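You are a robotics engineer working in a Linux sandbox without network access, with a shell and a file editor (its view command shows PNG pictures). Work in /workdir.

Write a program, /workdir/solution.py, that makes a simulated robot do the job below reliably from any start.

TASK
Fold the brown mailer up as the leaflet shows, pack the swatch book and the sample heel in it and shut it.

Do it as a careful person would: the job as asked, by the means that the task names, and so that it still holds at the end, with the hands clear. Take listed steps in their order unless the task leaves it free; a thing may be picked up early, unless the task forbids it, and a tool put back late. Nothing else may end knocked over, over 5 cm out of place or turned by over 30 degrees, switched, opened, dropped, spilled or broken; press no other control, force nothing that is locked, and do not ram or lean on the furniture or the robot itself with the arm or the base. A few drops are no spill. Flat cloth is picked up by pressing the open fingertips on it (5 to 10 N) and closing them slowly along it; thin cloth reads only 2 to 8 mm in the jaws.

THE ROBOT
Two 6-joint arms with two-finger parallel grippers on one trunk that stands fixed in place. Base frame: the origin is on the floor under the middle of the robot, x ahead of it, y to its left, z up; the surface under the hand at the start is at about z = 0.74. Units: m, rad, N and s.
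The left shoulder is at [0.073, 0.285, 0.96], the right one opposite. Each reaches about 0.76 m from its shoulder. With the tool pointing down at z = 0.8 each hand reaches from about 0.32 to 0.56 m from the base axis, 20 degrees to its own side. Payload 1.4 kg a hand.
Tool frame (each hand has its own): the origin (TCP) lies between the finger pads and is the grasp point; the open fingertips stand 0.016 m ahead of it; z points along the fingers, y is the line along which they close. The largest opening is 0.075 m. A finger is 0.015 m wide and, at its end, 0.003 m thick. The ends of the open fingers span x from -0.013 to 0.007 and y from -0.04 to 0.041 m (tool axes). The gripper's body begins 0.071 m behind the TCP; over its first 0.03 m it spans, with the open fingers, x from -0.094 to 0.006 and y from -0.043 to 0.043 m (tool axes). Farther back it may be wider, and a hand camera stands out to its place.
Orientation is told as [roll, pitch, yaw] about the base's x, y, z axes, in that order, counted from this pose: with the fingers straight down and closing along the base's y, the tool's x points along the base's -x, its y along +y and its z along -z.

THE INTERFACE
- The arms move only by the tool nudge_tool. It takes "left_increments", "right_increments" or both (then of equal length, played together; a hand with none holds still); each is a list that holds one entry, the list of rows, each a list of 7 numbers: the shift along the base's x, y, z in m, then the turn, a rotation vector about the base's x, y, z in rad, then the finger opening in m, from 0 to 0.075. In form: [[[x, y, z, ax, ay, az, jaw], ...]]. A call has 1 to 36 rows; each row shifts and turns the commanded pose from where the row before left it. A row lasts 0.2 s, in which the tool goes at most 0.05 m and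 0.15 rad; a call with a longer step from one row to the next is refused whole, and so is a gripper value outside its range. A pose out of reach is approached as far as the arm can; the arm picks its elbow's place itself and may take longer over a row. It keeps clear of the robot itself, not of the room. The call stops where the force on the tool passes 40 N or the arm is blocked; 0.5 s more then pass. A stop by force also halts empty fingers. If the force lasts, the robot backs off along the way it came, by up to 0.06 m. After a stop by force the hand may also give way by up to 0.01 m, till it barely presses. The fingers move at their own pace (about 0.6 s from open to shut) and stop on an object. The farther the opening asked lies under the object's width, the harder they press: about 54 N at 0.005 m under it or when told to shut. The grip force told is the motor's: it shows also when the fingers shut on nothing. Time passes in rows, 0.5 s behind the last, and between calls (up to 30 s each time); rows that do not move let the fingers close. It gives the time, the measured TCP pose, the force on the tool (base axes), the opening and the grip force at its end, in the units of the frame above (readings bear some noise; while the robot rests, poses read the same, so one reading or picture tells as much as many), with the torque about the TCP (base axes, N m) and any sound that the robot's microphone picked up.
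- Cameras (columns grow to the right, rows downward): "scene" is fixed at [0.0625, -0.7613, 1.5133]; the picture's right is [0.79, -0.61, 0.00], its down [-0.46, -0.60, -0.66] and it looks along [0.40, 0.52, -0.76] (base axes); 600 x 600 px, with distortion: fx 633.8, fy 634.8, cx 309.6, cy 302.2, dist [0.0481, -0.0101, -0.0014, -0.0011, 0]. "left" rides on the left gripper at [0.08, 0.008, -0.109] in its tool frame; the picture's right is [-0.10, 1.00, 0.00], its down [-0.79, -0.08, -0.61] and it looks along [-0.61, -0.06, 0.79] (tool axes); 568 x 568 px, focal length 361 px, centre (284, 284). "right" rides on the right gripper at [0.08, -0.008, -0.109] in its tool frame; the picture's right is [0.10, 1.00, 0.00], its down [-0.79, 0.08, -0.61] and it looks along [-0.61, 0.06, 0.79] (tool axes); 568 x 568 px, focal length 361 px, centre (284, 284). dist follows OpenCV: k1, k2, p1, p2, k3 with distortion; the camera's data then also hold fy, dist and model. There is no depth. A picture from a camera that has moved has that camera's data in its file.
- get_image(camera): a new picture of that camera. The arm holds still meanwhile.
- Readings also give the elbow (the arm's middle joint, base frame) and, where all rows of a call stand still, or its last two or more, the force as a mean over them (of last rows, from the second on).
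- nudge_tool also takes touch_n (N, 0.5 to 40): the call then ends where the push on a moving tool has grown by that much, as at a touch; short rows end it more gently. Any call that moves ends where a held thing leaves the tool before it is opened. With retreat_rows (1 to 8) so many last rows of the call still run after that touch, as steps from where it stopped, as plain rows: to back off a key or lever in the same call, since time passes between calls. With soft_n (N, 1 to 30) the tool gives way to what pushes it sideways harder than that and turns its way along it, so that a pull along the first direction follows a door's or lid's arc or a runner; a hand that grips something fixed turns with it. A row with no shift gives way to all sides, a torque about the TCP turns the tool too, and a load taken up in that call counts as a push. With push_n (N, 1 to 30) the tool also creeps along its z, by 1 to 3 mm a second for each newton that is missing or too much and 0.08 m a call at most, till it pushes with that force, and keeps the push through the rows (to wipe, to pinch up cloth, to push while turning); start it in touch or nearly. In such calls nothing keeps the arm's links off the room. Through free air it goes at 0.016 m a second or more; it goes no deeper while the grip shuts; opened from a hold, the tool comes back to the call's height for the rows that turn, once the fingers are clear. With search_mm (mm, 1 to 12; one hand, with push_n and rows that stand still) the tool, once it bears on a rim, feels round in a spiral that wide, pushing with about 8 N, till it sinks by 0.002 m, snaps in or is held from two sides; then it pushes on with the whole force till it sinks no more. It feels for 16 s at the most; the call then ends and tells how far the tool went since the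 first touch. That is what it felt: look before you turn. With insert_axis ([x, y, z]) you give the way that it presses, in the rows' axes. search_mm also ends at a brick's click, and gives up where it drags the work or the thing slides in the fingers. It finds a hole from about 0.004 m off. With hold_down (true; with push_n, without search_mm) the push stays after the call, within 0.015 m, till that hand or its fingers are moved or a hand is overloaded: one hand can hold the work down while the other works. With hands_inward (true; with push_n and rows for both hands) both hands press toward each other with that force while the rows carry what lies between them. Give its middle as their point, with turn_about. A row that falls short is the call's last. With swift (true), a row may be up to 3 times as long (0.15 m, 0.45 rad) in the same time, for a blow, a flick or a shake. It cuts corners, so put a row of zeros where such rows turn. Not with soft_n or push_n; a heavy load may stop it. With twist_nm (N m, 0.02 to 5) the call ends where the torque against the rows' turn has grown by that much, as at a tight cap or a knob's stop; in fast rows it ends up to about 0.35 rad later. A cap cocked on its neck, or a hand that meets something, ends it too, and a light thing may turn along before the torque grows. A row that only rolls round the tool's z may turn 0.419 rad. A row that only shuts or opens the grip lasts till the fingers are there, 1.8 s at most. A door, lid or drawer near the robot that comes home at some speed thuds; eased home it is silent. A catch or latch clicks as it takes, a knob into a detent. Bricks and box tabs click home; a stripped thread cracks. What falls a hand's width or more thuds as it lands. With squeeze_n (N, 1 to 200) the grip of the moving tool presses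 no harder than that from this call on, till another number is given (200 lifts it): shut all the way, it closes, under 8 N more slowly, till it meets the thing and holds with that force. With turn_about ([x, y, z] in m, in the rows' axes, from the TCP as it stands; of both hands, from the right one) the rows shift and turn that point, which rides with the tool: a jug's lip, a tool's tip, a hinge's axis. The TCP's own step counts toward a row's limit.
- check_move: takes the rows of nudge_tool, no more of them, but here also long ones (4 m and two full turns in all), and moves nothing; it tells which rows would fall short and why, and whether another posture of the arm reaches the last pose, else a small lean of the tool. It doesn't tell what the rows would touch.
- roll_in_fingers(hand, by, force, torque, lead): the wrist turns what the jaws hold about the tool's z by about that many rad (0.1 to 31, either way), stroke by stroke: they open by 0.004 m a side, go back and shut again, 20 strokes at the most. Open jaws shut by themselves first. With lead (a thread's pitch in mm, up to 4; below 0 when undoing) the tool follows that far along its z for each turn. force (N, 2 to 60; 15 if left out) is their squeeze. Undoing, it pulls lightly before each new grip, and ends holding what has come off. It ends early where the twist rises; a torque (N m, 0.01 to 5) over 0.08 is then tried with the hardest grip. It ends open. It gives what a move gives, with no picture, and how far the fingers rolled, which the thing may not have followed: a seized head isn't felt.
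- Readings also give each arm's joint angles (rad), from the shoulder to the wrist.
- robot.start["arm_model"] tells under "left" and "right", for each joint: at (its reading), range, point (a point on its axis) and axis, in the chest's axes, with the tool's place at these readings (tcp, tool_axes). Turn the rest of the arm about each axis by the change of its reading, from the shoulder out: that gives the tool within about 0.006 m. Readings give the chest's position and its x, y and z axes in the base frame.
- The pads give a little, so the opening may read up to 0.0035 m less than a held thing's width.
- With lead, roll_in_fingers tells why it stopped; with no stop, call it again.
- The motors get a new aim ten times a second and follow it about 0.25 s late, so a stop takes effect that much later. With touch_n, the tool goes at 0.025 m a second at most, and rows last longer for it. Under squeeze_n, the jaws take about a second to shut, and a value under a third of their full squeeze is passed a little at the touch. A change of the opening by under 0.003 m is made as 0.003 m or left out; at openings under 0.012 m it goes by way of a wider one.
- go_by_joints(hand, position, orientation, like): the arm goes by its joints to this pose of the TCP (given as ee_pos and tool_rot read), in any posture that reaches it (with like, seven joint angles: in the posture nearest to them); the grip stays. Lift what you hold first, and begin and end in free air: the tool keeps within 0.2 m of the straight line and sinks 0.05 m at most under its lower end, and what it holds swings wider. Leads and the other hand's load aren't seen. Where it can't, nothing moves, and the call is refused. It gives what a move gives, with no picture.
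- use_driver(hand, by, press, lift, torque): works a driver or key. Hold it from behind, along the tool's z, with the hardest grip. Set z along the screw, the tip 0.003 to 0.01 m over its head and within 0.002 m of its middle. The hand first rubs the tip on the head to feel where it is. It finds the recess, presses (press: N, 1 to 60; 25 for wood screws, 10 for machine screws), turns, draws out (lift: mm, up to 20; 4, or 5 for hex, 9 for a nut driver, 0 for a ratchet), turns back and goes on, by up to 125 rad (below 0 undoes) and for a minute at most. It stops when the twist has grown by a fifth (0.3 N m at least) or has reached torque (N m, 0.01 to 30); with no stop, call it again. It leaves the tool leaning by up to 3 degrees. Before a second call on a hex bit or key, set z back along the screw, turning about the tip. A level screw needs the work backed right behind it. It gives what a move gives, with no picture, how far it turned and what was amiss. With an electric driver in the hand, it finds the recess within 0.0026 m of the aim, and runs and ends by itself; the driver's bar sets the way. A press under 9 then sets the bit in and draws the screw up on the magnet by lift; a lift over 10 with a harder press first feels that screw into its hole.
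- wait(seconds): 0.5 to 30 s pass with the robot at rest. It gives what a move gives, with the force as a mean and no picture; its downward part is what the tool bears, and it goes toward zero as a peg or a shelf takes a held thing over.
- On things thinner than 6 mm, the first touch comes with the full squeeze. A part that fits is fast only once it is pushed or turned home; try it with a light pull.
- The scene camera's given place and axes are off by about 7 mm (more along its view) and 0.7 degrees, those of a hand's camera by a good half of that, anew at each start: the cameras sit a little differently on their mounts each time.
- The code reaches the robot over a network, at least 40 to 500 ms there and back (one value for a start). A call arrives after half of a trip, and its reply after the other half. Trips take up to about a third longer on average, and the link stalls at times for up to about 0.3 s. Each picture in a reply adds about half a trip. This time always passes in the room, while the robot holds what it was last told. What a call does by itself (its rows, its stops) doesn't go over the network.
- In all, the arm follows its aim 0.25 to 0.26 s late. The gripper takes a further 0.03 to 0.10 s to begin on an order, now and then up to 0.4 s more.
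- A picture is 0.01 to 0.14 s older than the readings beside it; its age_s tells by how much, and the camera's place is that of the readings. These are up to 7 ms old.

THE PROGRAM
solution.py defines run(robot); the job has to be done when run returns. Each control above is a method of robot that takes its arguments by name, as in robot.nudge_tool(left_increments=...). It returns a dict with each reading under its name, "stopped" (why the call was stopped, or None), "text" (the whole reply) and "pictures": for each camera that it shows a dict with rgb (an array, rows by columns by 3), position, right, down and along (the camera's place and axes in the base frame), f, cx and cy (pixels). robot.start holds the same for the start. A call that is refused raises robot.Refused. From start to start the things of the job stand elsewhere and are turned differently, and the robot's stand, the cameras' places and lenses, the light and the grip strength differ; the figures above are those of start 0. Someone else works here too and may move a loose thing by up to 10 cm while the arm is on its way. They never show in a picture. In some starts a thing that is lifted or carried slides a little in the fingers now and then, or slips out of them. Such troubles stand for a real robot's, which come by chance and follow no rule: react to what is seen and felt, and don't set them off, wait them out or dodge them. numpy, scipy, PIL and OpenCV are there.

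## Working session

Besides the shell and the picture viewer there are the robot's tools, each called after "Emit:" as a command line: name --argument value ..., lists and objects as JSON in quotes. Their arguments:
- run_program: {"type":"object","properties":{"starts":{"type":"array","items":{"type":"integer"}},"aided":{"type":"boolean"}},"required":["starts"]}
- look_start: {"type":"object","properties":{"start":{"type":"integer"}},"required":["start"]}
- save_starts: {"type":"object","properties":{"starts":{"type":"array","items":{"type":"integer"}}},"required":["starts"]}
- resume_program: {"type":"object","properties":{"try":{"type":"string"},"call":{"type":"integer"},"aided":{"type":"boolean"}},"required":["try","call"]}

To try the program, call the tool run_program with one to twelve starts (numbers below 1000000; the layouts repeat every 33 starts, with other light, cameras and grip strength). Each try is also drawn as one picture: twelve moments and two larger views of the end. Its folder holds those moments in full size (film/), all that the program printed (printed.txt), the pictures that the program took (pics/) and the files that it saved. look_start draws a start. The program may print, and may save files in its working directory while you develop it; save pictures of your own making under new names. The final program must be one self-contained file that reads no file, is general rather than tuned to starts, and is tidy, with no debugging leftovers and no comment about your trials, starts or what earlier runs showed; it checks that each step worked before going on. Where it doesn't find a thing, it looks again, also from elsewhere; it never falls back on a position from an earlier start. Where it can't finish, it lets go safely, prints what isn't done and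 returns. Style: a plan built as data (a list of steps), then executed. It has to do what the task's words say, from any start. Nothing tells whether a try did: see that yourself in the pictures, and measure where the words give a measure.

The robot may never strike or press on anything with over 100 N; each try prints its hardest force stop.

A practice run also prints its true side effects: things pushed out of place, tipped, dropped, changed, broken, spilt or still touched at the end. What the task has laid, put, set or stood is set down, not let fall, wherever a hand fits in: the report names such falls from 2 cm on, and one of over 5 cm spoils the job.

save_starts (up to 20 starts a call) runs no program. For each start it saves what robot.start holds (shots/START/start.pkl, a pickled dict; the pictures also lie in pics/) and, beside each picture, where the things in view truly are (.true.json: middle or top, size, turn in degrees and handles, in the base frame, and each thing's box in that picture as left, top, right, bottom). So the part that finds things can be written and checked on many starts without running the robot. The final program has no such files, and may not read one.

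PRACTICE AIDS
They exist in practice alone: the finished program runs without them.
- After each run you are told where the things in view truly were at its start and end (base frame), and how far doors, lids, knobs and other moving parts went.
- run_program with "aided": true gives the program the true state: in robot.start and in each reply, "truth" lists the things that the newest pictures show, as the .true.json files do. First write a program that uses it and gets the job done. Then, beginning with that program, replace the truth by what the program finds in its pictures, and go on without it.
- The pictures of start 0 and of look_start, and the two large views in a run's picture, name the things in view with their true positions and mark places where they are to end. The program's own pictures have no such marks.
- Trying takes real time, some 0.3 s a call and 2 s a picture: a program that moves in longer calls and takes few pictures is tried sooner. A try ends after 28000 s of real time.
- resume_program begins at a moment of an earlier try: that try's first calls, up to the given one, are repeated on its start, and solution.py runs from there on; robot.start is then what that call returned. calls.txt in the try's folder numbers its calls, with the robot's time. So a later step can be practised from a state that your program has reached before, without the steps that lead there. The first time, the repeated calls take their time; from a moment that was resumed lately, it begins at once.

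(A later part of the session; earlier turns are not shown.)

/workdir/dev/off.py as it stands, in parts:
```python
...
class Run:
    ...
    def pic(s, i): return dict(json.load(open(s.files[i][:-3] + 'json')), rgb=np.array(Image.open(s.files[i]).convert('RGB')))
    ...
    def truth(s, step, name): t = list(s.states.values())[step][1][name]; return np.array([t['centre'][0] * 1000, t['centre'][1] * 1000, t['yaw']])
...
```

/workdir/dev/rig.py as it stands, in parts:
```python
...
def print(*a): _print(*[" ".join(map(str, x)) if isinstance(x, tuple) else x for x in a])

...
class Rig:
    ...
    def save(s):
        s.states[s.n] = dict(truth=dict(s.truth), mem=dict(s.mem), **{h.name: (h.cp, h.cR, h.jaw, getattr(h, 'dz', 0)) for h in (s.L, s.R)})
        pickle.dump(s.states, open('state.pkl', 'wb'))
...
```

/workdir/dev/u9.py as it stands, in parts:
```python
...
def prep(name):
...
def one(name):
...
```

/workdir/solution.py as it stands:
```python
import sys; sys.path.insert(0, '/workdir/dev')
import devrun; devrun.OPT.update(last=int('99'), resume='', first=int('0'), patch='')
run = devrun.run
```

```bash
cd /workdir; cat src/p2.py; cat src/p3.py
```

```text
# -------------------------------------------------------------------------------------- mailer

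# The flat blank, seen from the middle of its base: u runs toward the lid, v to the left.
Panel = namedtuple("Panel", "parent hinge axis corners")
CARD = 3.0


def both_sides(half):
    return half + [(u, -v) for u, v in reversed(half)]


def blank_panels():
    def panel(parent, hinge, axis, outline):
        corners = np.array([[(u, v, z) for u, v in outline] for z in (0, CARD)], float)
        return Panel(parent, np.array([*hinge, CARD / 2]), axis, corners)

    def both_ends(half):
        return half + [(-u, v) for u, v in reversed(half)]

    panels = {
        "base": panel(None, (0, 0), ZERO, both_sides([(-64, 103.5), (64, 103.5)])),
        "front": panel("base", (-64, 0), Y, both_sides([(-127, 99.4), (-64, 99.4)])),
        "back": panel("base", (64, 0), -Y, both_sides([(64, 99.4), (127.4, 99.4)])),
        "lid": panel("back", (127.4, 0), -Y, both_sides([(127.4, 92.6), (251.5, 92.6)])),
        "flap": panel("lid", (251.5, 0), -Y, both_sides([(251.5, 87.5), (290.2, 87.5), (301.4, 81.2), (307.6, 70)])),
    }
    ear = [(67.5, 99.4), (125, 99.4), (122.6, 134.4), (108.9, 159.7), (71, 159.7), (67.5, 156.5)]
    wing = [(127.5, 92.6), (244.4, 92.6), (225.5, 145.9), (181.7, 145.9), (161.6, 134.4), (144.7, 121.5), (135.1, 110)]
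    inner = [(61.3, 173.1), (58.5, 233.7), (46.9, 233.7), (43.8, 236.5), (23.4, 236.5), (20.3, 233.7)]
    for side, sign in (("left_", 1), ("right_", -1)):
        for name, parent, outline in (
                ("front_ear", "front", [(-u, v) for u, v in ear]),
                ("back_ear", "back", ear),
                ("outer", "base", both_ends([(65.5, 103.5), (65.5, 166.6)])),
                ("top", side + "outer", both_ends([(61.5, 166.6), (61.3, 173.1)])),
                ("inner", side + "top", both_ends(inner)),
                ("wing", "lid", wing)):
            outline = [(u, sign * v) for u, v in outline]
            panels[side + name] = panel(parent, outline[0], sign * X, outline)
    return panels


def outline_samples(corners):
    """Points along the edges of both faces of a panel, each with a close neighbour."""
    pairs = []
    for start, end in zip(corners.reshape(-1, 3), np.roll(corners, -1, 1).reshape(-1, 3)):
        length = np.linalg.norm(end - start)
        pairs.append(start + (end - start) * (np.arange(1, length, 2)[:, None, None] + [[0], [0.1]]) / length)
    return np.concatenate(pairs)


def hangs_on(name, crease):
    return name == crease or (name is not None and hangs_on(PANELS[name].parent, crease))


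PANELS = blank_panels()
FIRST_CORNERS = np.cumsum([0] + [panel.corners.size // 3 for panel in PANELS.values()])
SAMPLES = {name: outline_samples(panel.corners) for name, panel in PANELS.items()}
MOVED_BY = np.repeat([[hangs_on(name, crease) for crease in PANELS] for name in PANELS],
                     [len(points) for points in SAMPLES.values()], 0)


def panel_frames(pose, angles):
    """For each panel the turn and shift that take it from the flat blank to where it is."""
    frames = {None: (heading(pose[2]), placed(ZERO, pose))}
    for name, panel in PANELS.items():
        turn, shift = frames[panel.parent]
        fold = rotation(np.radians(angles.get(name, 0)) * panel.axis)
        frames[name] = turn @ fold, turn @ (panel.hinge - fold @ panel.hinge) + shift
    del frames[None]
    return frames


def panel_corners(pose, angles):
    return np.concatenate([PANELS[name].corners.reshape(-1, 3) @ turn.T + shift
                           for name, (turn, shift) in panel_frames(pose, angles).items()])


def by_panel(corners):
    return [corners[first:last] for first, last in zip(FIRST_CORNERS, FIRST_CORNERS[1:])]


# -------------------------------------------------------------------------------------- vision

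CELL = 10
CELLS = grid(np.arange(0, 900, CELL), np.arange(-750, 750, CELL), [0])[:, :, 0]


def camera_pose(picture):
    axes = np.column_stack([picture["right"], picture["down"], picture["along"]])
    return from_robot(picture["position"]), Rotation.from_matrix(axes).as_matrix()


def pixels(image, points):
    column, row = np.clip(np.rint(points), 0, np.subtract(image.shape[1::-1], 1)).astype(int).T
    return image[row, column]


class View:
    """A picture sorted by colour, with the outline of the card against the green table."""

    def __init__(self, picture):
        self.as_read = self.eye, self.axes = camera_pose(picture)
        self.focal = np.array([picture["f"], picture.get("fy", picture["f"])])
        self.centre = np.array([picture["cx"], picture["cy"]]) - 0.5
        rgb = np.asarray(picture["rgb"], np.float32)
        if picture.get("dist") is not None:
            lens = np.vstack([np.column_stack([np.diag(self.focal), self.centre]), Z])
            rgb = cv2.undistort(rgb, lens, np.asarray(picture["dist"], float))
        red, green, blue = np.log(cv2.GaussianBlur(rgb, (0, 0), 1.0) + 4).transpose(2, 0, 1)
        redness, yellowness, light = red - green, green - blue, green - 5.0
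        table = (redness < -0.12) & (yellowness > 0.06)
        if table.sum() > 2000:
            redness += -0.27 - np.median(redness[table])
            yellowness += 0.17 - np.median(yellowness[table])
            light -= np.median(light[table])
        brown, vivid = (redness > 0.03) & (yellowness > 0.13), yellowness + redness / 2 > 0.52
        self.colours = {
            "any": np.ones_like(brown),
            "table": (redness < -0.14) & (yellowness > 0.07),
            "card": brown & ~vivid,
            "orange": brown & vivid,
            "white": (np.abs(redness + 0.01) < 0.09) & (np.abs(yellowness - 0.02) < 0.11) & (light > 0),
        }
        self.colours["ground"] = self.colours["card"] | self.colours["table"]
        both = np.dstack([self.colours["card"], self.colours["table"]]).astype(np.uint8)
        self.evidence = cv2.erode(both, np.ones((4, 4), np.uint8))[::3, ::3].copy()
        self.outline, self.normals = self.card_outline(redness + 0.06)

    def card_outline(self, level):
        inside = (level > 0).astype(np.uint8)
        rim = inside > cv2.erode(inside, cv2.getStructuringElement(cv2.MORPH_CROSS, (3, 3)))
        points = np.argwhere(rim)[::2, ::-1].astype(float)
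        slope = np.dstack(np.gradient(level)[::-1])
        normals = -pixels(cv2.GaussianBlur(slope, (0, 0), 1.2), points)
        normals /= np.linalg.norm(normals, axis=1, keepdims=True) + 1e-9
        good = np.all([pixels(self.colours[colour], points + offset * normals)
                       for colour, offset in (("card", -4), ("card", -2), ("table", 3), ("table", 4.5))], 0)
        fall = np.maximum(-(pixels(slope, points) * normals).sum(1), 0.02)
        points += normals * (np.minimum(pixels(level, points) / fall, 1) + 0.26)[:, None]
        return points[good], normals[good]

    def project(self, points):
        local = (points - self.eye) @ self.axes
        return local[..., :2] / np.maximum(local[..., 2:], 10) * self.focal + self.centre

    def sees(self, colour, points):
        """Which points of a grid lie in front of that colour."""
        image = self.colours[colour].astype(np.uint8)
        return cv2.remap(image, self.project(points).astype(np.float32), None, cv2.INTER_NEAREST)

    def behind(self, corners):
        """How much card and how much table show where panels with these corners would."""
        mask = np.zeros(self.evidence.shape[:2], np.uint8)
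        for points in by_panel((self.project(corners) * 8 / 3).astype(np.int32)):
            cv2.fillConvexPoly(mask, cv2.convexHull(points), 1, cv2.LINE_8, 3)
        return np.multiply(cv2.mean(self.evidence, mask)[:2], cv2.countNonZero(mask))

    def match(self, corners, samples, reach):
        """Pairs seen outline points with samples on the model's silhouette."""
        mask = np.zeros(self.colours["card"].shape, np.uint8)
        for points in by_panel(np.rint(self.project(corners) * 8).astype(np.int32)):
            low, high = points.reshape(2, -1, 2)
            for face in (low, high, *np.stack([low, high, np.roll(high, 1, 0), np.roll(low, 1, 0)], 1)):
                cv2.fillPoly(mask, [face], 1, cv2.LINE_8, 3)
        points, neighbours = self.project(samples).transpose(1, 0, 2)
        normals = (neighbours - points)[:, ::-1] * (1, -1)
        normals /= np.linalg.norm(normals, axis=1, keepdims=True) + 1e-9
        outward = pixels(mask, points - 1.6 * normals).astype(int) - pixels(mask, points + 1.6 * normals)
        normals *= outward[:, None]
        rim = np.flatnonzero(outward)
        tree = cKDTree(np.c_[points[rim], 1.5 * reach * normals[rim]])
        distance, nearest = tree.query(np.c_[self.outline, 1.5 * reach * self.normals], distance_upper_bound=reach)
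        paired = rim[nearest[distance < reach]]
        return paired, normals[paired], ((points[paired] - self.outline[distance < reach]) * normals[paired]).sum(1)


def agreement(views, corners):
    card, table = sum(view.behind(corners) for view in views)
    return card - table


# bare is the share of the fitted mailer in whose place the views show table.
Fit = namedtuple("Fit", "pose angles information agreement bare")


def fit_outline(views, pose, angles, spreads, reaches=(24, 16, 12, 8, 6, 5, 4, 4)):
    """Fits the mailer's pose, its creases and the cameras to the outlines that the views show.

    spreads tells how far off these may be: x, y, yaw, each panel's angle, then each camera's
    shift and turn. The views are corrected in place.
    """
    start = np.r_[pose, [angles.get(name, 0) for name in PANELS]]
    change, size = np.zeros(len(spreads)), len(start)
    for reach in reaches:
        frames, corners = panel_frames(pose, angles), panel_corners(pose, angles)
        samples = np.concatenate([SAMPLES[name] @ turn.T + shift for name, (turn, shift) in frames.items()])
        hinges = [(placed(ZERO, pose), Z)] + [(turn @ PANELS[name].hinge + shift, turn @ PANELS[name].axis)
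                                              for name, (turn, shift) in frames.items()]
        twists = np.radians([np.r_[np.cross(point, axis), axis] for point, axis in hinges])
        information = np.diag(np.power(spreads, -2.0))
        gradient = information @ change
        for index, view in enumerate(views):
            which, normals, misses = view.match(corners, samples, reach)
            points = samples[which, 0]
            local = (points - view.eye) @ view.axes
            across = normals * view.focal / local[:, 2:]
            pull = np.c_[across, -(across * local[:, :2]).sum(1) / local[:, 2]] @ view.axes.T
            slopes = np.zeros((len(which), len(spreads)))
            slopes[:, :size] = np.c_[pull[:, :2], np.c_[pull, np.cross(points, pull)] @ twists.T]
            slopes[:, 3:size] *= MOVED_BY[which]
            slopes[:, size + 6 * index:][:, :6] = -np.c_[pull, np.radians(np.cross(points - view.eye, pull))]
            weighted = slopes.T * 0.1 / ((reach / 6) ** 2 + misses**2)
            information, gradient = information + weighted @ slopes, gradient + weighted @ misses
        update = -np.linalg.solve(information, gradient)
        change += update
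        pose, angles = (start + change[:size])[:3], dict(zip(PANELS, (start + change[:size])[3:]))
        for view, (shift, turn) in zip(views, update[size:].reshape(-1, 2, 3)):
            view.eye, view.axes = view.eye + shift, rotation(np.radians(turn)) @ view.axes
    card, table = sum(view.behind(panel_corners(pose, angles)) for view in views)
    return Fit(pose, angles, information, card - table, (table + 1) / (card + table + 1))


def fit_mailer(views, pose, angles, unsure):
    """Fits the mailer near a pose; the unsure creases may be at any angle."""
    views, angles = [copy(view) for view in views], dict(angles)
    cameras = [1.5, 1.5, 1.5, 0.2, 0.2, 0.2] * len(views)
    if unsure:
        pose = fit_outline(views, pose, angles, np.r_[20, 20, 10, [1] * len(PANELS), cameras], (24, 16, 8)).pose
    for name, usual in [(name, angles[name]) for name in unsure] * 2:
        angles[name] = max(usual + np.arange(-120, 61, 10), key=lambda angle: agreement(
            views, panel_corners(pose, {**angles, name: angle})) - 0.7 * abs(angle - usual))
    return fit_outline(views, pose, angles, np.r_[20, 20, 10, [6] * len(PANELS), cameras])


def best_pose(score, guess, spans, steps):
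    """The pose with the highest score within spans of a guess, sought in ever finer steps."""
    best = guess + grid(*[np.arange(-span, span + 1, step) for span, step in zip(spans, steps)])
    for keep in (8, 4, 2, 1):
        best = sorted(np.unique(best.reshape(-1, 3), axis=0), key=score)[-keep:]
        steps = np.divide(steps, 2)
        best = np.array([candidate + steps * grid(*[(-1, 0, 1)] * 3) for candidate in best])
    return max(best.reshape(-1, 3), key=score)


def search_pose(views, angles, pose, reach, turn):
    """The pose within reach and turn of a guess at which the mailer best covers the card seen."""
    shape = panel_corners(ZERO, angles)
    return best_pose(lambda tried: agreement(views, placed(shape, tried)), pose, (reach, reach, turn), (40, 40, 20))


class Thing:
    """A flat thing to pack, given by half of its outline; it has its colour at these levels."""

    HEIGHT = 17

    def __init__(self, name, colour, levels, half):
        self.name, self.colour, self.levels = name, colour, levels
        corners = np.array([(u, v, 0) for u, v in both_sides(half)], float)
        self.length, self.width, _ = np.ptp(corners, axis=0)
        self.rim = outline_samples(corners[None])[::3, 0]

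    def outline(self, margin):
        return self.rim * (1 + 2 * margin / np.array([self.length, self.width, 1]))

    def shell(self, *margins):
        return np.array([self.outline(margin) + level * Z for margin, level in product(margins, self.levels)])


BOOK = Thing("swatch book", "white", [Thing.HEIGHT], [(-50, 22), (50, 22)])
HEEL = Thing("sample heel", "orange", [2, Thing.HEIGHT], [(-32, 3), (-29, 12), (-23, 20), (-12, 26), (0, 28), (32, 26.5)])


def sighting(thing, views, room, last):
    """The pose at which the views show a thing: about at its last one, or by itself in the room's cells."""
    def shares(points):
        seen = np.array([sum(view.sees(colour, points) for view in views) for colour in (thing.colour, "ground")])
        return seen / (seen.sum(0) + 0.1)

    def lead(pose, points=thing.shell(-8, -4, -2, -1, 0)):
        own, ground = shares(placed(points, pose))
        return np.mean(own - ground)

    def convinces(pose):
        whole = any(view.sees("any", placed(thing.shell(5), pose)).all() for view in views)
        beside = shares(placed(thing.shell(10), pose))[0].mean()
        around, ground = shares(placed([thing.outline(30) + thing.HEIGHT / 2 * Z], pose)).mean((1, 2))
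        moved = np.hypot(*(pose - last)[:2])
        by_itself = beside < 0.37 and around < 0.06 and ground > (0.3 if moved < 130 else 0.72)
        return whole and lead(pose, thing.shell(-5)) > 0.5 and (by_itself or moved < 15)

    own, ground = shares(CELLS + thing.HEIGHT * Z)
    ring = np.abs(np.linalg.norm(grid(range(-8, 9), range(-8, 9)), axis=2) - 7) < 1
    apartness = cv2.filter2D(ground - 2 * own, -1, ring / ring.sum())
    apartness[np.linalg.norm((CELLS - last)[..., :2], axis=2) < 15] = 1
    likeness = room * cv2.blur(own, (5, 5)) * apartness
    for _ in range(3):
        if likeness.max() < 0.1:
            break
        guess = CELLS.reshape(-1, 3)[likeness.argmax()]
        pose = best_pose(lead, best_pose(lead, guess, (24, 24, 90), (12, 12, 30)), (3, 3, 180), (3, 3, 10))
        if convinces(pose):
            return pose
        likeness[np.linalg.norm(CELLS - guess, axis=2) < 40] = 0
    return None
# ------------------------------------------------------------------------------------- looking

FOOTPRINT = np.concatenate(list(SAMPLES.values()))[::10, 0]
ARM_SPREADS = np.r_[np.radians([1, 1, 1.5, 3, 3, 3]), [10] * 3, [4] * 3, np.radians([0.5] * 3)]


def locate_camera(view, pose):
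    """Corrects a view by the flat blank; gives the weights that its shift and turn deserve."""
    spreads = np.r_[[1e-3] * (3 + len(PANELS)), [30] * 3, [6] * 3]
    fit = fit_outline([view], pose, {}, spreads, (50, 50, 40, 40, 30, 30, 20, 14, 10, 8, 6, 5, 4, 4))
    noise = np.diag(np.square([0.5] * 3 + [0.1] * 3))
    return np.linalg.inv(np.linalg.cholesky(np.linalg.inv(fit.information[-6:, -6:]) + noise))


def calibrate(shots, pose):
    """Fits each arm's errors to its views of the flat blank; gives the blank's pose and the misfits."""
    located = [(arm, view, locate_camera(view, pose)) for arm, views in shots.items() for view in views]

    def misses(values):
        for arm, errors in zip(shots, values[3:].reshape(len(shots), -1)):
            arm.set_errors(errors * ARM_SPREADS)
        found = []
        for arm, view, weights in located:
            eye, axes = arm.true_camera(*view.as_read)
            seen = placed(view.eye - placed(ZERO, pose), pose * (1, 1, 0) + values[:3])
            turn = rotation_vector(axes @ (heading(values[2]) @ view.axes).T)
            found.append(weights @ np.r_[eye - seen, np.degrees(turn)])
        return np.array(found)

    values, trust = np.zeros(3 + len(ARM_SPREADS) * len(shots)), 1
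    for _ in range(4):
        values = least_squares(lambda guess: np.r_[(trust * misses(guess)).ravel(), guess[3:]], values, max_nfev=4).x
        misfits = np.linalg.norm(misses(values), axis=1, keepdims=True)
        trust = 1 / np.hypot(1, misfits / 5)
    return pose + values[:3], misfits


class Job:
    """The body and what it has seen of the mailer, the things to pack and the table."""

    def __init__(self, robot):
        self.body = Body(robot)
        self.arms = self.body.arms
        self.scene_camera = camera_pose(robot.start["pictures"]["scene"])
        self.pose = None
        self.angles = dict.fromkeys(PANELS, 0.0)
        self.home = set()
        self.places = {}
        self.free = np.zeros(CELLS.shape[:2], bool)
        self.hold = self.holder = None

    def hand(self, name, pose=None):
        return Hand(self.body, self.arms[name], self.pose if pose is None else pose)

    def view(self, camera):
        view = View(self.body.robot.get_image(camera=camera)["pictures"][camera])
        view.eye, view.axes = self.arms[camera].true_camera(*view.as_read) if camera in self.arms else self.scene_camera
        return view

    def view_from(self, arm, spin, eye, target):
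        """A hand's view from a place on its own side, with its camera spun out from the robot's side."""
        key = arm.view_key(np.multiply(eye, (1, arm.side, 1)), target, (-cos(spin), arm.side * sin(spin), 0))
        self.body.swing({arm: [key]}, hold=1)
        return self.view(arm.name)

    def views(self):
        return [self.view(name) for name, arm in self.arms.items() if arm.watching] + [self.view("scene")]

    def note_free(self, views):
        for view in views:
            self.free |= view.sees("table", CELLS) > 0

    def note_covered(self, outline):
        """Counts the table under one of the job's own things as free."""
        mask = np.zeros(self.free.shape, np.uint8)
        cv2.fillPoly(mask, [np.rint((outline - CELLS[0, 0])[:, 1::-1] / CELL).astype(np.int32)], 1)
        self.free |= cv2.dilate(mask, np.ones((3, 3), np.uint8)) > 0

    def blocked(self, points):
        """How many of these points are not over free table."""
        return np.sum(~pixels(self.free, (points - CELLS[0, 0])[:, 1::-1] / CELL))

    def look(self, expected=(), shares=(1,), more_views=None):
        """Sees anew where the mailer is and how it is folded; gives how far it has moved.

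        Creases that were worked on may have gone any of these shares of the way to their expected angles.
        """
        views, expected = self.views() + (more_views or []), dict(expected)
        guesses = [{name: angle + share * (expected.get(name, angle) - angle) for name, angle in self.angles.items()}
                   for share in shares]

        def best_fit(pose, *rivals):
            fits = [fit_mailer(views, pose, angles, expected) for angles in guesses]
            return max([*rivals, *fits], key=lambda fit: fit.agreement)

        fit = best_fit(self.pose)
        for bare, reach, turn in ((0.02, 120, 40), (0.1, 320, 180)):
            if fit.bare > bare:
                fit = best_fit(search_pose(views, guesses[0], self.pose, reach, turn), fit)
        if fit.bare > 0.2:
            raise Trouble("the mailer doesn't look as it should")
        moved = apart(fit.pose, self.pose)
        self.pose, self.angles = np.r_[fit.pose[:2], wrapped(fit.pose[2])], fit.angles
        return moved


def apart(pose, other):
    """About how far the walls move between two poses of the mailer."""
    return np.linalg.norm(np.subtract(pose, other) * (1, 1, 2))
```

```bash
cd /workdir; ls runs | tail -20; cat lg.sh go.sh sm.sh; cat dev/u9.py; cat dev/off.py
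```

```text
101_start5
101_start6
102_start18
102_start19
102_start24
102_start25
102_start26
102_start27
102_start28
102_start29
102_start31
102_start32
103_start18
103_start26
103_start32
103_start39
103_start41
103_start45
103_start47
103_start60
#!/bin/bash
# lg.sh RUNPREFIX [first last]: the log of these steps
cd /workdir; for d in $([ -d runs/$1 ] && echo runs/$1 || ls -d runs/$1*); do echo "#### $d"; awk -v a=${2:-0} -v b=${3:-99} '/^== /{on=($2>=a && $2<=b)} on' $d/log.txt | grep -v "take:2\|release:.*\] *$\|LOOK[0-9]* d[-0-9,]* *$\|let_go.*\] *$" | sed 's/ g0.0//g; s/(the readings.*//; s/; the commanded pose.*//; s/roll_side_wall/roll/; s/\(\]\) [lr]\[-[67][0-9],[45][0-9][^]]*g2\.[0-9]\]/\1/'; done
#!/bin/bash
# go.sh LAST [TRY FIRST [PATCH]]: stub solution.py that runs the real program with logging
cd /workdir; ./build.sh
cat > solution.py <<EOT
import sys; sys.path.insert(0, '/workdir/dev')
import devrun; devrun.OPT.update(last=int('$1'), resume='$2', first=int('0$3'), patch='$4')
run = devrun.run
EOT
[ -n "$2" ] && cd dev && python3 -c "
import pickle, glob, sol
f = glob.glob('/workdir/runs/$2*/state.pkl')[0]; print(f.split('/')[-2], 'call', pickle.load(open(f, 'rb'))[sum(sol.PLAN, [])[int('$3')].name][0])"
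true
#!/bin/bash
# sm.sh PREFIX: one-line summaries
for d in /workdir/runs/$1*; do echo "$(basename $d) $(grep -o 'book=[^ ]*' $d/log.txt | tail -1) $(grep -o 'heel=[^ ]*' $d/log.txt | tail -1) $(grep -o '@[-0-9,]*' $d/log.txt | tail -1) tuck:$(awk '/^== 26/,/^== 27/' $d/log.txt | grep -v LOOK | grep -o ' lid=[0-9]*' | tail -2 | tr -d '\n') miss:$(grep MISS $d/log.txt | awk '{printf " %s",$2}') maxF:$(grep -o 'F[lr][-0-9,]*=[0-9]*' $d/log.txt | cut -d= -f2 | sort -n | tail -1) tilt:$(grep -o 'TILT[0-9]*' $d/log.txt | cut -c5- | sort -n | tail -1)"; done
"""replays the survey of logged runs; caches calibrated cameras + free map in cache/NAME.pkl"""
from off import *
from multiprocessing import Pool
import os, sys
def prep(name):
    f = f'cache/{name}.pkl'; R = Run(name)
    if not os.path.exists(f):
        job = pickle.loads(list(R.states.values())[0][2]); n = iter(range(99)); got = {}
        def view(camera):
            i = next(n); assert R.cam(i) == camera; v = View(R.pic(i)); v.i = i
            v.eye, v.axes = job.arms[camera].true_camera(*v.as_read) if camera in job.arms else job.scene_camera; return v
        def swing(paths, hold=0):
            for a in paths: a.watching = False
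        job.view, job.body.swing = view, swing; old = sol.find; sol.find = lambda job, thing, views: got.update(views=views)
        survey(job); sol.find = old; del job.view, job.body.swing
        pickle.dump((job, [(v.i, v.eye, v.axes) for v in got['views']]), open(f, 'wb'))
    R.job, cams = pickle.load(open(f, 'rb')); R.survey = []
    for i, eye, axes in cams: v = View(R.pic(i)); v.eye, v.axes, v.i = eye, axes, i; R.survey.append(v)
    return R
def scores(thing, views, pose):
    def shares(points):
        seen = np.array([sum(view.sees(colour, points) for view in views) for colour in (thing.colour, "ground")]); return seen / (seen.sum(0) + 0.1)
    own, ground = shares(placed(thing.shell(-5), pose))
    whole = [v.i for v in views if v.sees("any", placed(thing.shell(5), pose)).all()]
    return 'whole%d lead %.2f beside %.2f around %.2f ground %.2f' % (len(whole), np.mean(own - ground), shares(placed(thing.shell(10), pose))[0].mean(), *shares(placed([thing.outline(30) + 8.5 * Z], pose)).mean((1, 2)))
def one(name):
    try: R = prep(name)
    except Trouble as t: return f'{name} {t}'
    out = name; room = cv2.blur(R.job.free.astype(float), (17, 17)) > .45
    for thing, k in ((BOOK, 'swatch_book'), (HEEL, 'sample_heel')):
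        t = R.truth(0, k); R.survey = [v for v in R.survey if R.cam(v.i) != "scene"]; p = sighting(thing, R.survey, room, ZERO)
        ok = p is not None and np.hypot(*(p - t)[:2]) < 25
        out += ' | ' + ('ok ' if ok else f'BAD {p} room {pixels(room, (t[None] - CELLS[0, 0])[:, 1::-1] / CELL)} ') + scores(thing, R.survey, p if ok else t + (R.job.pose - R.truth(0, 'brown_mailer')) * (1, 1, 0)).replace('0.', '.').replace('lead ', '').replace('beside ', '').replace('around ', '').replace('ground ', '')
    return out
NAMES = [os.path.basename(d) for d in sorted(glob.glob('/workdir/runs/10[012]_*') + glob.glob('/workdir/runs/099_start[29]*') + glob.glob('/workdir/runs/098_start[24]'))]
if __name__ == '__main__':
    os.makedirs('cache', exist_ok=True); print('\n'.join(Pool(2).map(one, NAMES)))
"""offline access to a logged run: R = Run('093_start3'); R.view(i), R.looks, R.job, R.states"""
import pickle, glob, json, sol, numpy as np, time
from PIL import Image
from sol import *
np.set_printoptions(precision=1, suppress=True, linewidth=180)
class Run:
    def __init__(s, name):
        s.dir = '/workdir/runs/' + name; s.states = pickle.load(open(s.dir + '/state.pkl', 'rb')); s.looks = pickle.load(open(s.dir + '/looks.pkl', 'rb'))
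        s.job = pickle.loads(list(s.states.values())[-1][2]); s.files = [f for f in sorted(glob.glob(s.dir + '/pics/*.png'), key=lambda f: int(f.split('/')[-1].split('_')[0])) if '/000_' not in f]
    def cam(s, i): return s.files[i].split('_')[-1][:-4]
    def pic(s, i): return dict(json.load(open(s.files[i][:-3] + 'json')), rgb=np.array(Image.open(s.files[i]).convert('RGB')))
    def view(s, i):
        v = View(s.pic(i)); c = s.cam(i); v.eye, v.axes = s.job.arms[c].true_camera(*v.as_read) if c != 'scene' else s.job.scene_camera; return v
    def look_views(s, L): return [s.view(i) for i in range(L['pic'] - len(L['cams']), L['pic'])]
    def truth(s, step, name): t = list(s.states.values())[step][1][name]; return np.array([t['centre'][0] * 1000, t['centre'][1] * 1000, t['yaw']])
def short(n): return ''.join(w[0] for w in n.split('_')) if '_' in n else n
```

```bash
cd /workdir/dev; cat > v1.py <<'E'
from u9 import *
print(one('103_start47'))
R=prep('103_start47')
print(R.truth(0,'swatch_book'), R.truth(0,'sample_heel'), R.truth(0,'brown_mailer'), R.job.pose)
ims=[R.pic(v.i)['rgb'] for v in R.survey]
print([v.i for v in R.survey])
Image.fromarray(np.vstack([np.hstack(ims[0:2]),np.hstack(ims[2:4])])).save('/workdir/dev/v1.png')
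E
python3 v1.py; cd ..; ./lg.sh 103_start32 9 14 | cut -c1-260 | head -70
```

```text
103_start47 | BAD None room [ True] whole0 .72 .00 .00 .63 | ok whole4 .87 .21 .00 .96
[244. 287. -24.] [ 654. -276.   49.] [399.   0. -50.] [407.1  -3.2  39.7]
[12, 13, 14, 15, 24, 25, 26, 27]
#### runs/103_start32
== 9 fold the back wall up (#172, 365 s)
 #178 take:3 l[-18,165,-1 e-3,9,-4] 
 #183 fold_back:7 r[28,50,29 e-1,-2,-2] lt=2 lbe=-10 back=141 rbe=-10
 #184 fold_back:9 r[27,50,29 e-1,-2,-2] lbe=-12 rbe=-12
 #185 fold_back:9 r[27,50,29 e-2,-2,-3] 
 #186 fold_back:9 r[27,50,29 e-2,-2,-3] 
 #187 fold_back:10 r[99,198,135 e0,-2,-2] lbe=-1 rbe=-1
 #188 watch:4 back=83
 #190 LOOK18 d-1,4,1 back=83(83) lbe=-33(-1) rbe=-1(-1) 
== 10 turn the right front ear in (#190, 428 s)
 #194 LOOK19 d-1,4,1 lbe=-33(-1) 
 #195 take:3 l[-71,59,26 e-2,5,5 g55.0] 
 #196 take:4 l[-71,58,26 e-2,4,5 g2.1] @400,-5,-6
 #197 take:7 l[-58,52,27 e-3,2,5 g2.1] front=84 back=80 @412,-8,-1
 #198 take:8 l[-61,55,23 e-6,6,1 g2.1] 
 #200 LOOK20 d0,4,0 lbe=-32(-1) 
 #202 fold_ear:9 r[-86,136,16 e1,-1,0] rfe=2
 #203 fold_ear:14 r[-47,68,18 e-7,-3,-2] rfe=158
 #204 wait 6 
 #205 fold_ear:16 r[-47,176,83 e-2,1,-4] rfe=94
 #208 LOOK21 d-1,4,0 lbe=-32(-1) rfe=88(94) 
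== 11 turn the right back ear in (#208, 472 s)
 #210 LOOK22 d-1,4,0 lbe=-31(-1) rfe=87(94) 
 #212 fold_ear:13 r[71,133,11 e-9,-2,-6] rbe=8
 #213 fold_ear:14 r[45,69,27 e5,-2,6] back=70 rbe=151
 #214 wait 6 
 #215 fold_ear:16 r[-9,172,73 e3,-2,-2] rbe=89
 #218 LOOK23 d-1,4,0 lbe=-30(-1) rfe=87(94) rbe=88(89) 
== 12 turn the left front ear in (#218, 502 s)
 #220 release:2 l[-69,63,26 e-2,5,4 g55.1] front=75
 #225 LOOK24 d-3,4,0 lbe=-28(-1) rfe=87(94) 
 #226 take:3 r[-69,53,18 e-1,-1,-3 g55.2] 
 #227 take:4 r[-67,52,18 e0,-2,-3 g2.1] front=80
 #228 take:7 r[-64,50,18 e0,-1,-3 g2.1] front=85 @414,-3,0
 #229 take:8 r[-68,54,15 e-5,3,-7 g2.1] 
 #231 LOOK25 d-3,4,0 lbe=-27(-1) rfe=87(94) 
 #233 fold_ear:9 l[-86,139,22 e1,2,6] 
 #234 fold_ear:14 l[-48,74,24 e-8,3,3] lfe=159
 #235 wait 6 
 #236 fold_ear:16 l[-51,185,86 e-3,5,1] lfe=94
 #239 LOOK26 d-4,3,0 lfe=88(94) lbe=-22(-1) rfe=87(94) 
== 13 turn the left back ear in (#239, 550 s)
 #241 LOOK27 d-4,3,0 lfe=88(94) rfe=87(94) 
 #243 fold_ear:13 l[69,137,17 e-11,3,0] lbe=11 back=82
 #244 fold_ear:14 l[45,76,31 e5,5,11] lbe=136 back=70
 #245 wait 6 
 #246 fold_ear:16 l[-14,183,74 e-1,5,3] lbe=80
 #249 LOOK28 d-4,4,0 lfe=88(94) lbe=88(80) rfe=87(94) 
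== 14 set the back wall upright (#249, 581 s)
 #251 LOOK29 d-4,4,0 lfe=88(94) lbe=87(80) rfe=87(94) 
 #253 pinch_flap:3 l[129,70,203 e-3,6,4 g59.5] 
 #254 pinch_flap:4 l[125,71,204 e-6,7,4 g2.2] lid=3 flap=16
 #255 right_back_wall:3 l[46,70,214 e2,6,4 g2.1] back=92 flap=2
 #256 right_back_wall:4 l[70,70,215 e-2,6,5 g2.2] front=86 back=86 lid=1
 #257 right_back_wall:5 l[70,70,217 e-1,6,7 g40.1] back=84
 #258 right_back_wall:6 l[65,135,239 e-2,4,7 g40.1] 
 #261 LOOK30 d-3,3,0 back=85(84) lfe=88(94) lbe=87(80) rfe=87(94) 
  MISS 14 set the back wall upright
== 14 set the back wall upright (#261, 602 s)
 #263 LOOK31 d-4,3,0 lfe=88(94) lbe=87(80) rfe=87(94) 
 #265 pinch_flap:3 l[82,71,211 e0,7,2 g60.0] 
 #266 pinch_flap:4 l[82,71,211 e0,7,2 g2.1] flap=5
 #267 right_back_wall:3 l[47,71,213 e3,7,4 g2.2] back=92 flap=3
 #268 right_back_wall:4 l[71,71,214 e0,7,4 g2.1] back=86
 #269 right_back_wall:5 l[71,71,214 e0,7,4 g40.1] back=84
 #270 right_back_wall:6 l[63,134,239 e-4,4,6 g40.1] 
 #273 LOOK32 d-3,4,0 back=84(84) lfe=87(94) lbe=87(80) rfe=87(94) 
  MISS 14 set the back wall upright
== 14 set the back wall upright (#273, 623 s)
```

View /workdir/dev/v1.png

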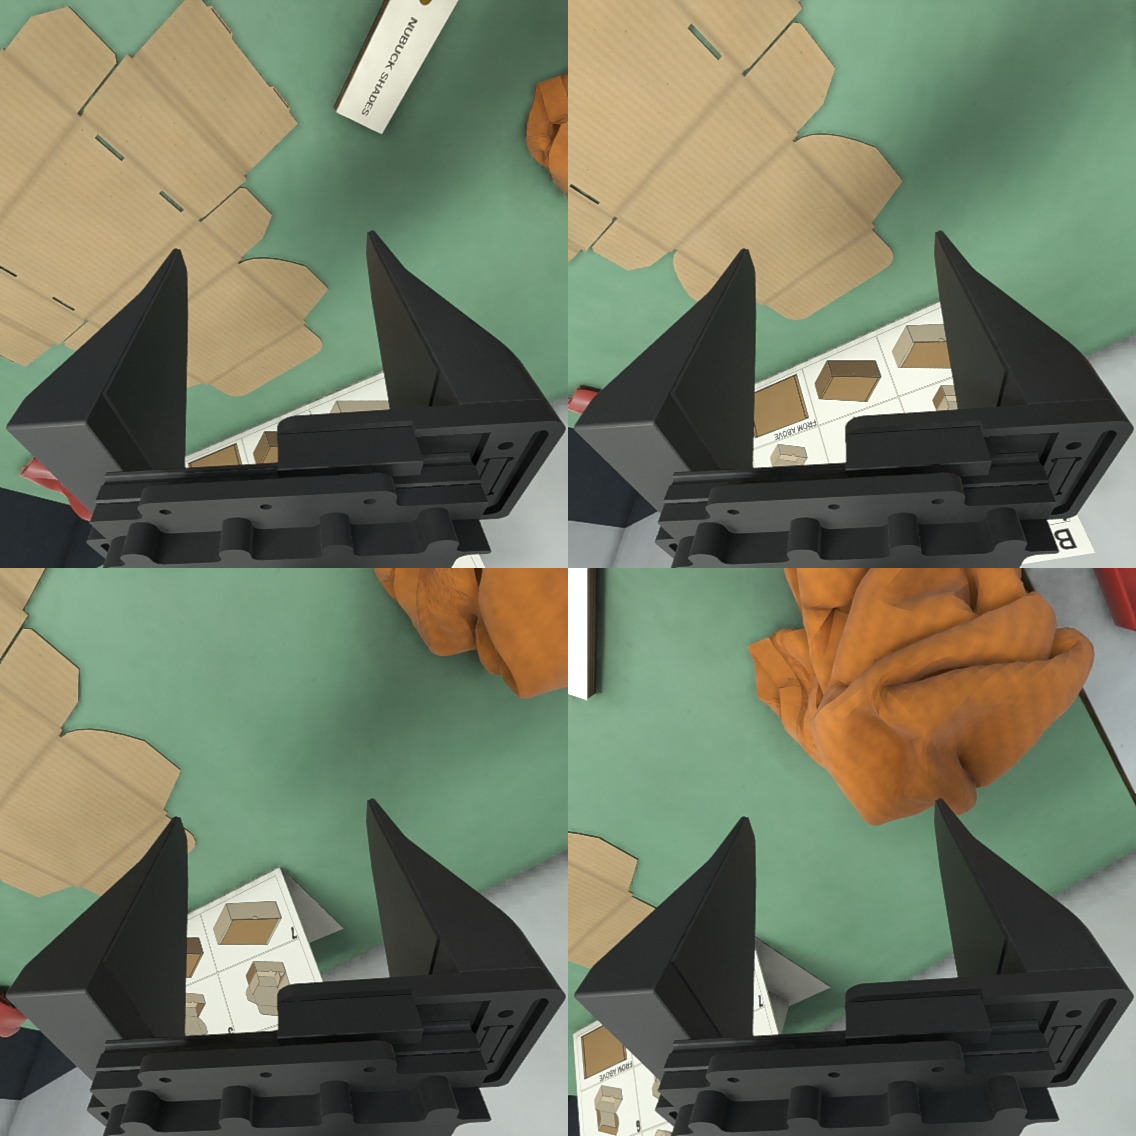

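```bash
cd /workdir/dev; cat s31.py; echo ------; cat s32.py; ls ../shots | wc -l
```

```text
from scan import *
from off import Run
R = Run('102_start26'); pic = R.pic(12); dark = cv2.blur(pic['rgb'].max(2), (9, 9)) < 85; dark[:230] = 0; dark[470:] = 1
arm = job.arms['left']; v = View(pic); v.colours['open'] = ~dark
def cover(spin, eye, target):
    key = arm.view_key(np.array(eye, float), (*target, 0), (-cos(spin), sin(spin), 0)); tip, tool, _ = arm.chain(key.joints)
    v.eye, v.axes = tip + tool @ arm.mount[0], tool @ arm.mount[1]; print(spin, eye, target, margin(key), key.joints, tip)
    ok = lambda p: v.sees('open', placed(BOOK.shell(5), p)).all() and v.sees('open', placed(BOOK.shell(30), p)).mean() > .75
    return np.array([[[ok((x, y, a)) for a in (0, 45, 90, 135)] for y in range(560, -1, -20)] for x in range(640, 199, -40)])
V = [cover(0, (320, 200, 330), (600, 150)), cover(0, (240, 420, 310), (440, 460)), cover(0, (230, 230, 330), (400, 210)), cover(0, (320, 380, 330), (620, 380))]
for n in (2, 3, 4): print('\n'.join(''.join(map(str, r)) for r in np.any(V[:n], 0).sum(2)), '\n')
------
from scan import *
from off import Run
R = Run('102_start26'); pic = R.pic(12); dark = cv2.blur(pic['rgb'].max(2), (9, 9)) < 85; dark[:230] = 0; dark[470:] = 1
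dark[:15] = 1; dark[:, :15] = 1; dark[:, -15:] = 1
arm = job.arms['left']; v = View(pic); v.colours['open'] = ~dark
P = [(x, y, a) for x in range(600, 239, -30) for y in range(560, 39, -20) for a in (0, 90)]
A, B = [np.array([placed(BOOK.shell(m)[0], p) for p in P]) for m in (5, 30)]
C = []
for spin, x, y, z, ahead in product((0,), range(180, 400, 30), range(140, 480, 30), (310, 340, 370), (150, 200, 250, 300)):
    key = arm.view_key(np.array((x, y, z), float), (x + ahead, y, 0), (-cos(spin), sin(spin), 0)); tip, tool, _ = arm.chain(key.joints)
    if arm.leeway(key) < .2 or tip[0] < 270 or tip[0] > 430 or tip[2] < 175: continue
    v.eye, v.axes = tip + tool @ arm.mount[0], tool @ arm.mount[1]
    C.append(((x, y, z, x + ahead), v.sees('open', A).all(1) & (v.sees('open', B).mean(1) > .75)))
M = np.array([c for _, c in C]); rng = np.random.default_rng(0)
for n in (3, 4):
    best = None
    for _ in range(40):
        S = list(rng.integers(len(M), size=n))
        for it in range(3 * n): S[it % n] = (M | M[[s for j, s in enumerate(S) if j != it % n]].any(0)).sum(1).argmax()
        sc = M[S].any(0).mean()
        if best is None or sc > best[0]: best = sc, S
    print(best[0], [C[s][0] for s in best[1]]); print('\n'.join(''.join(map(str, r)) for r in M[best[1]].any(0).reshape(13, -1, 2).sum(2)))
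33
```

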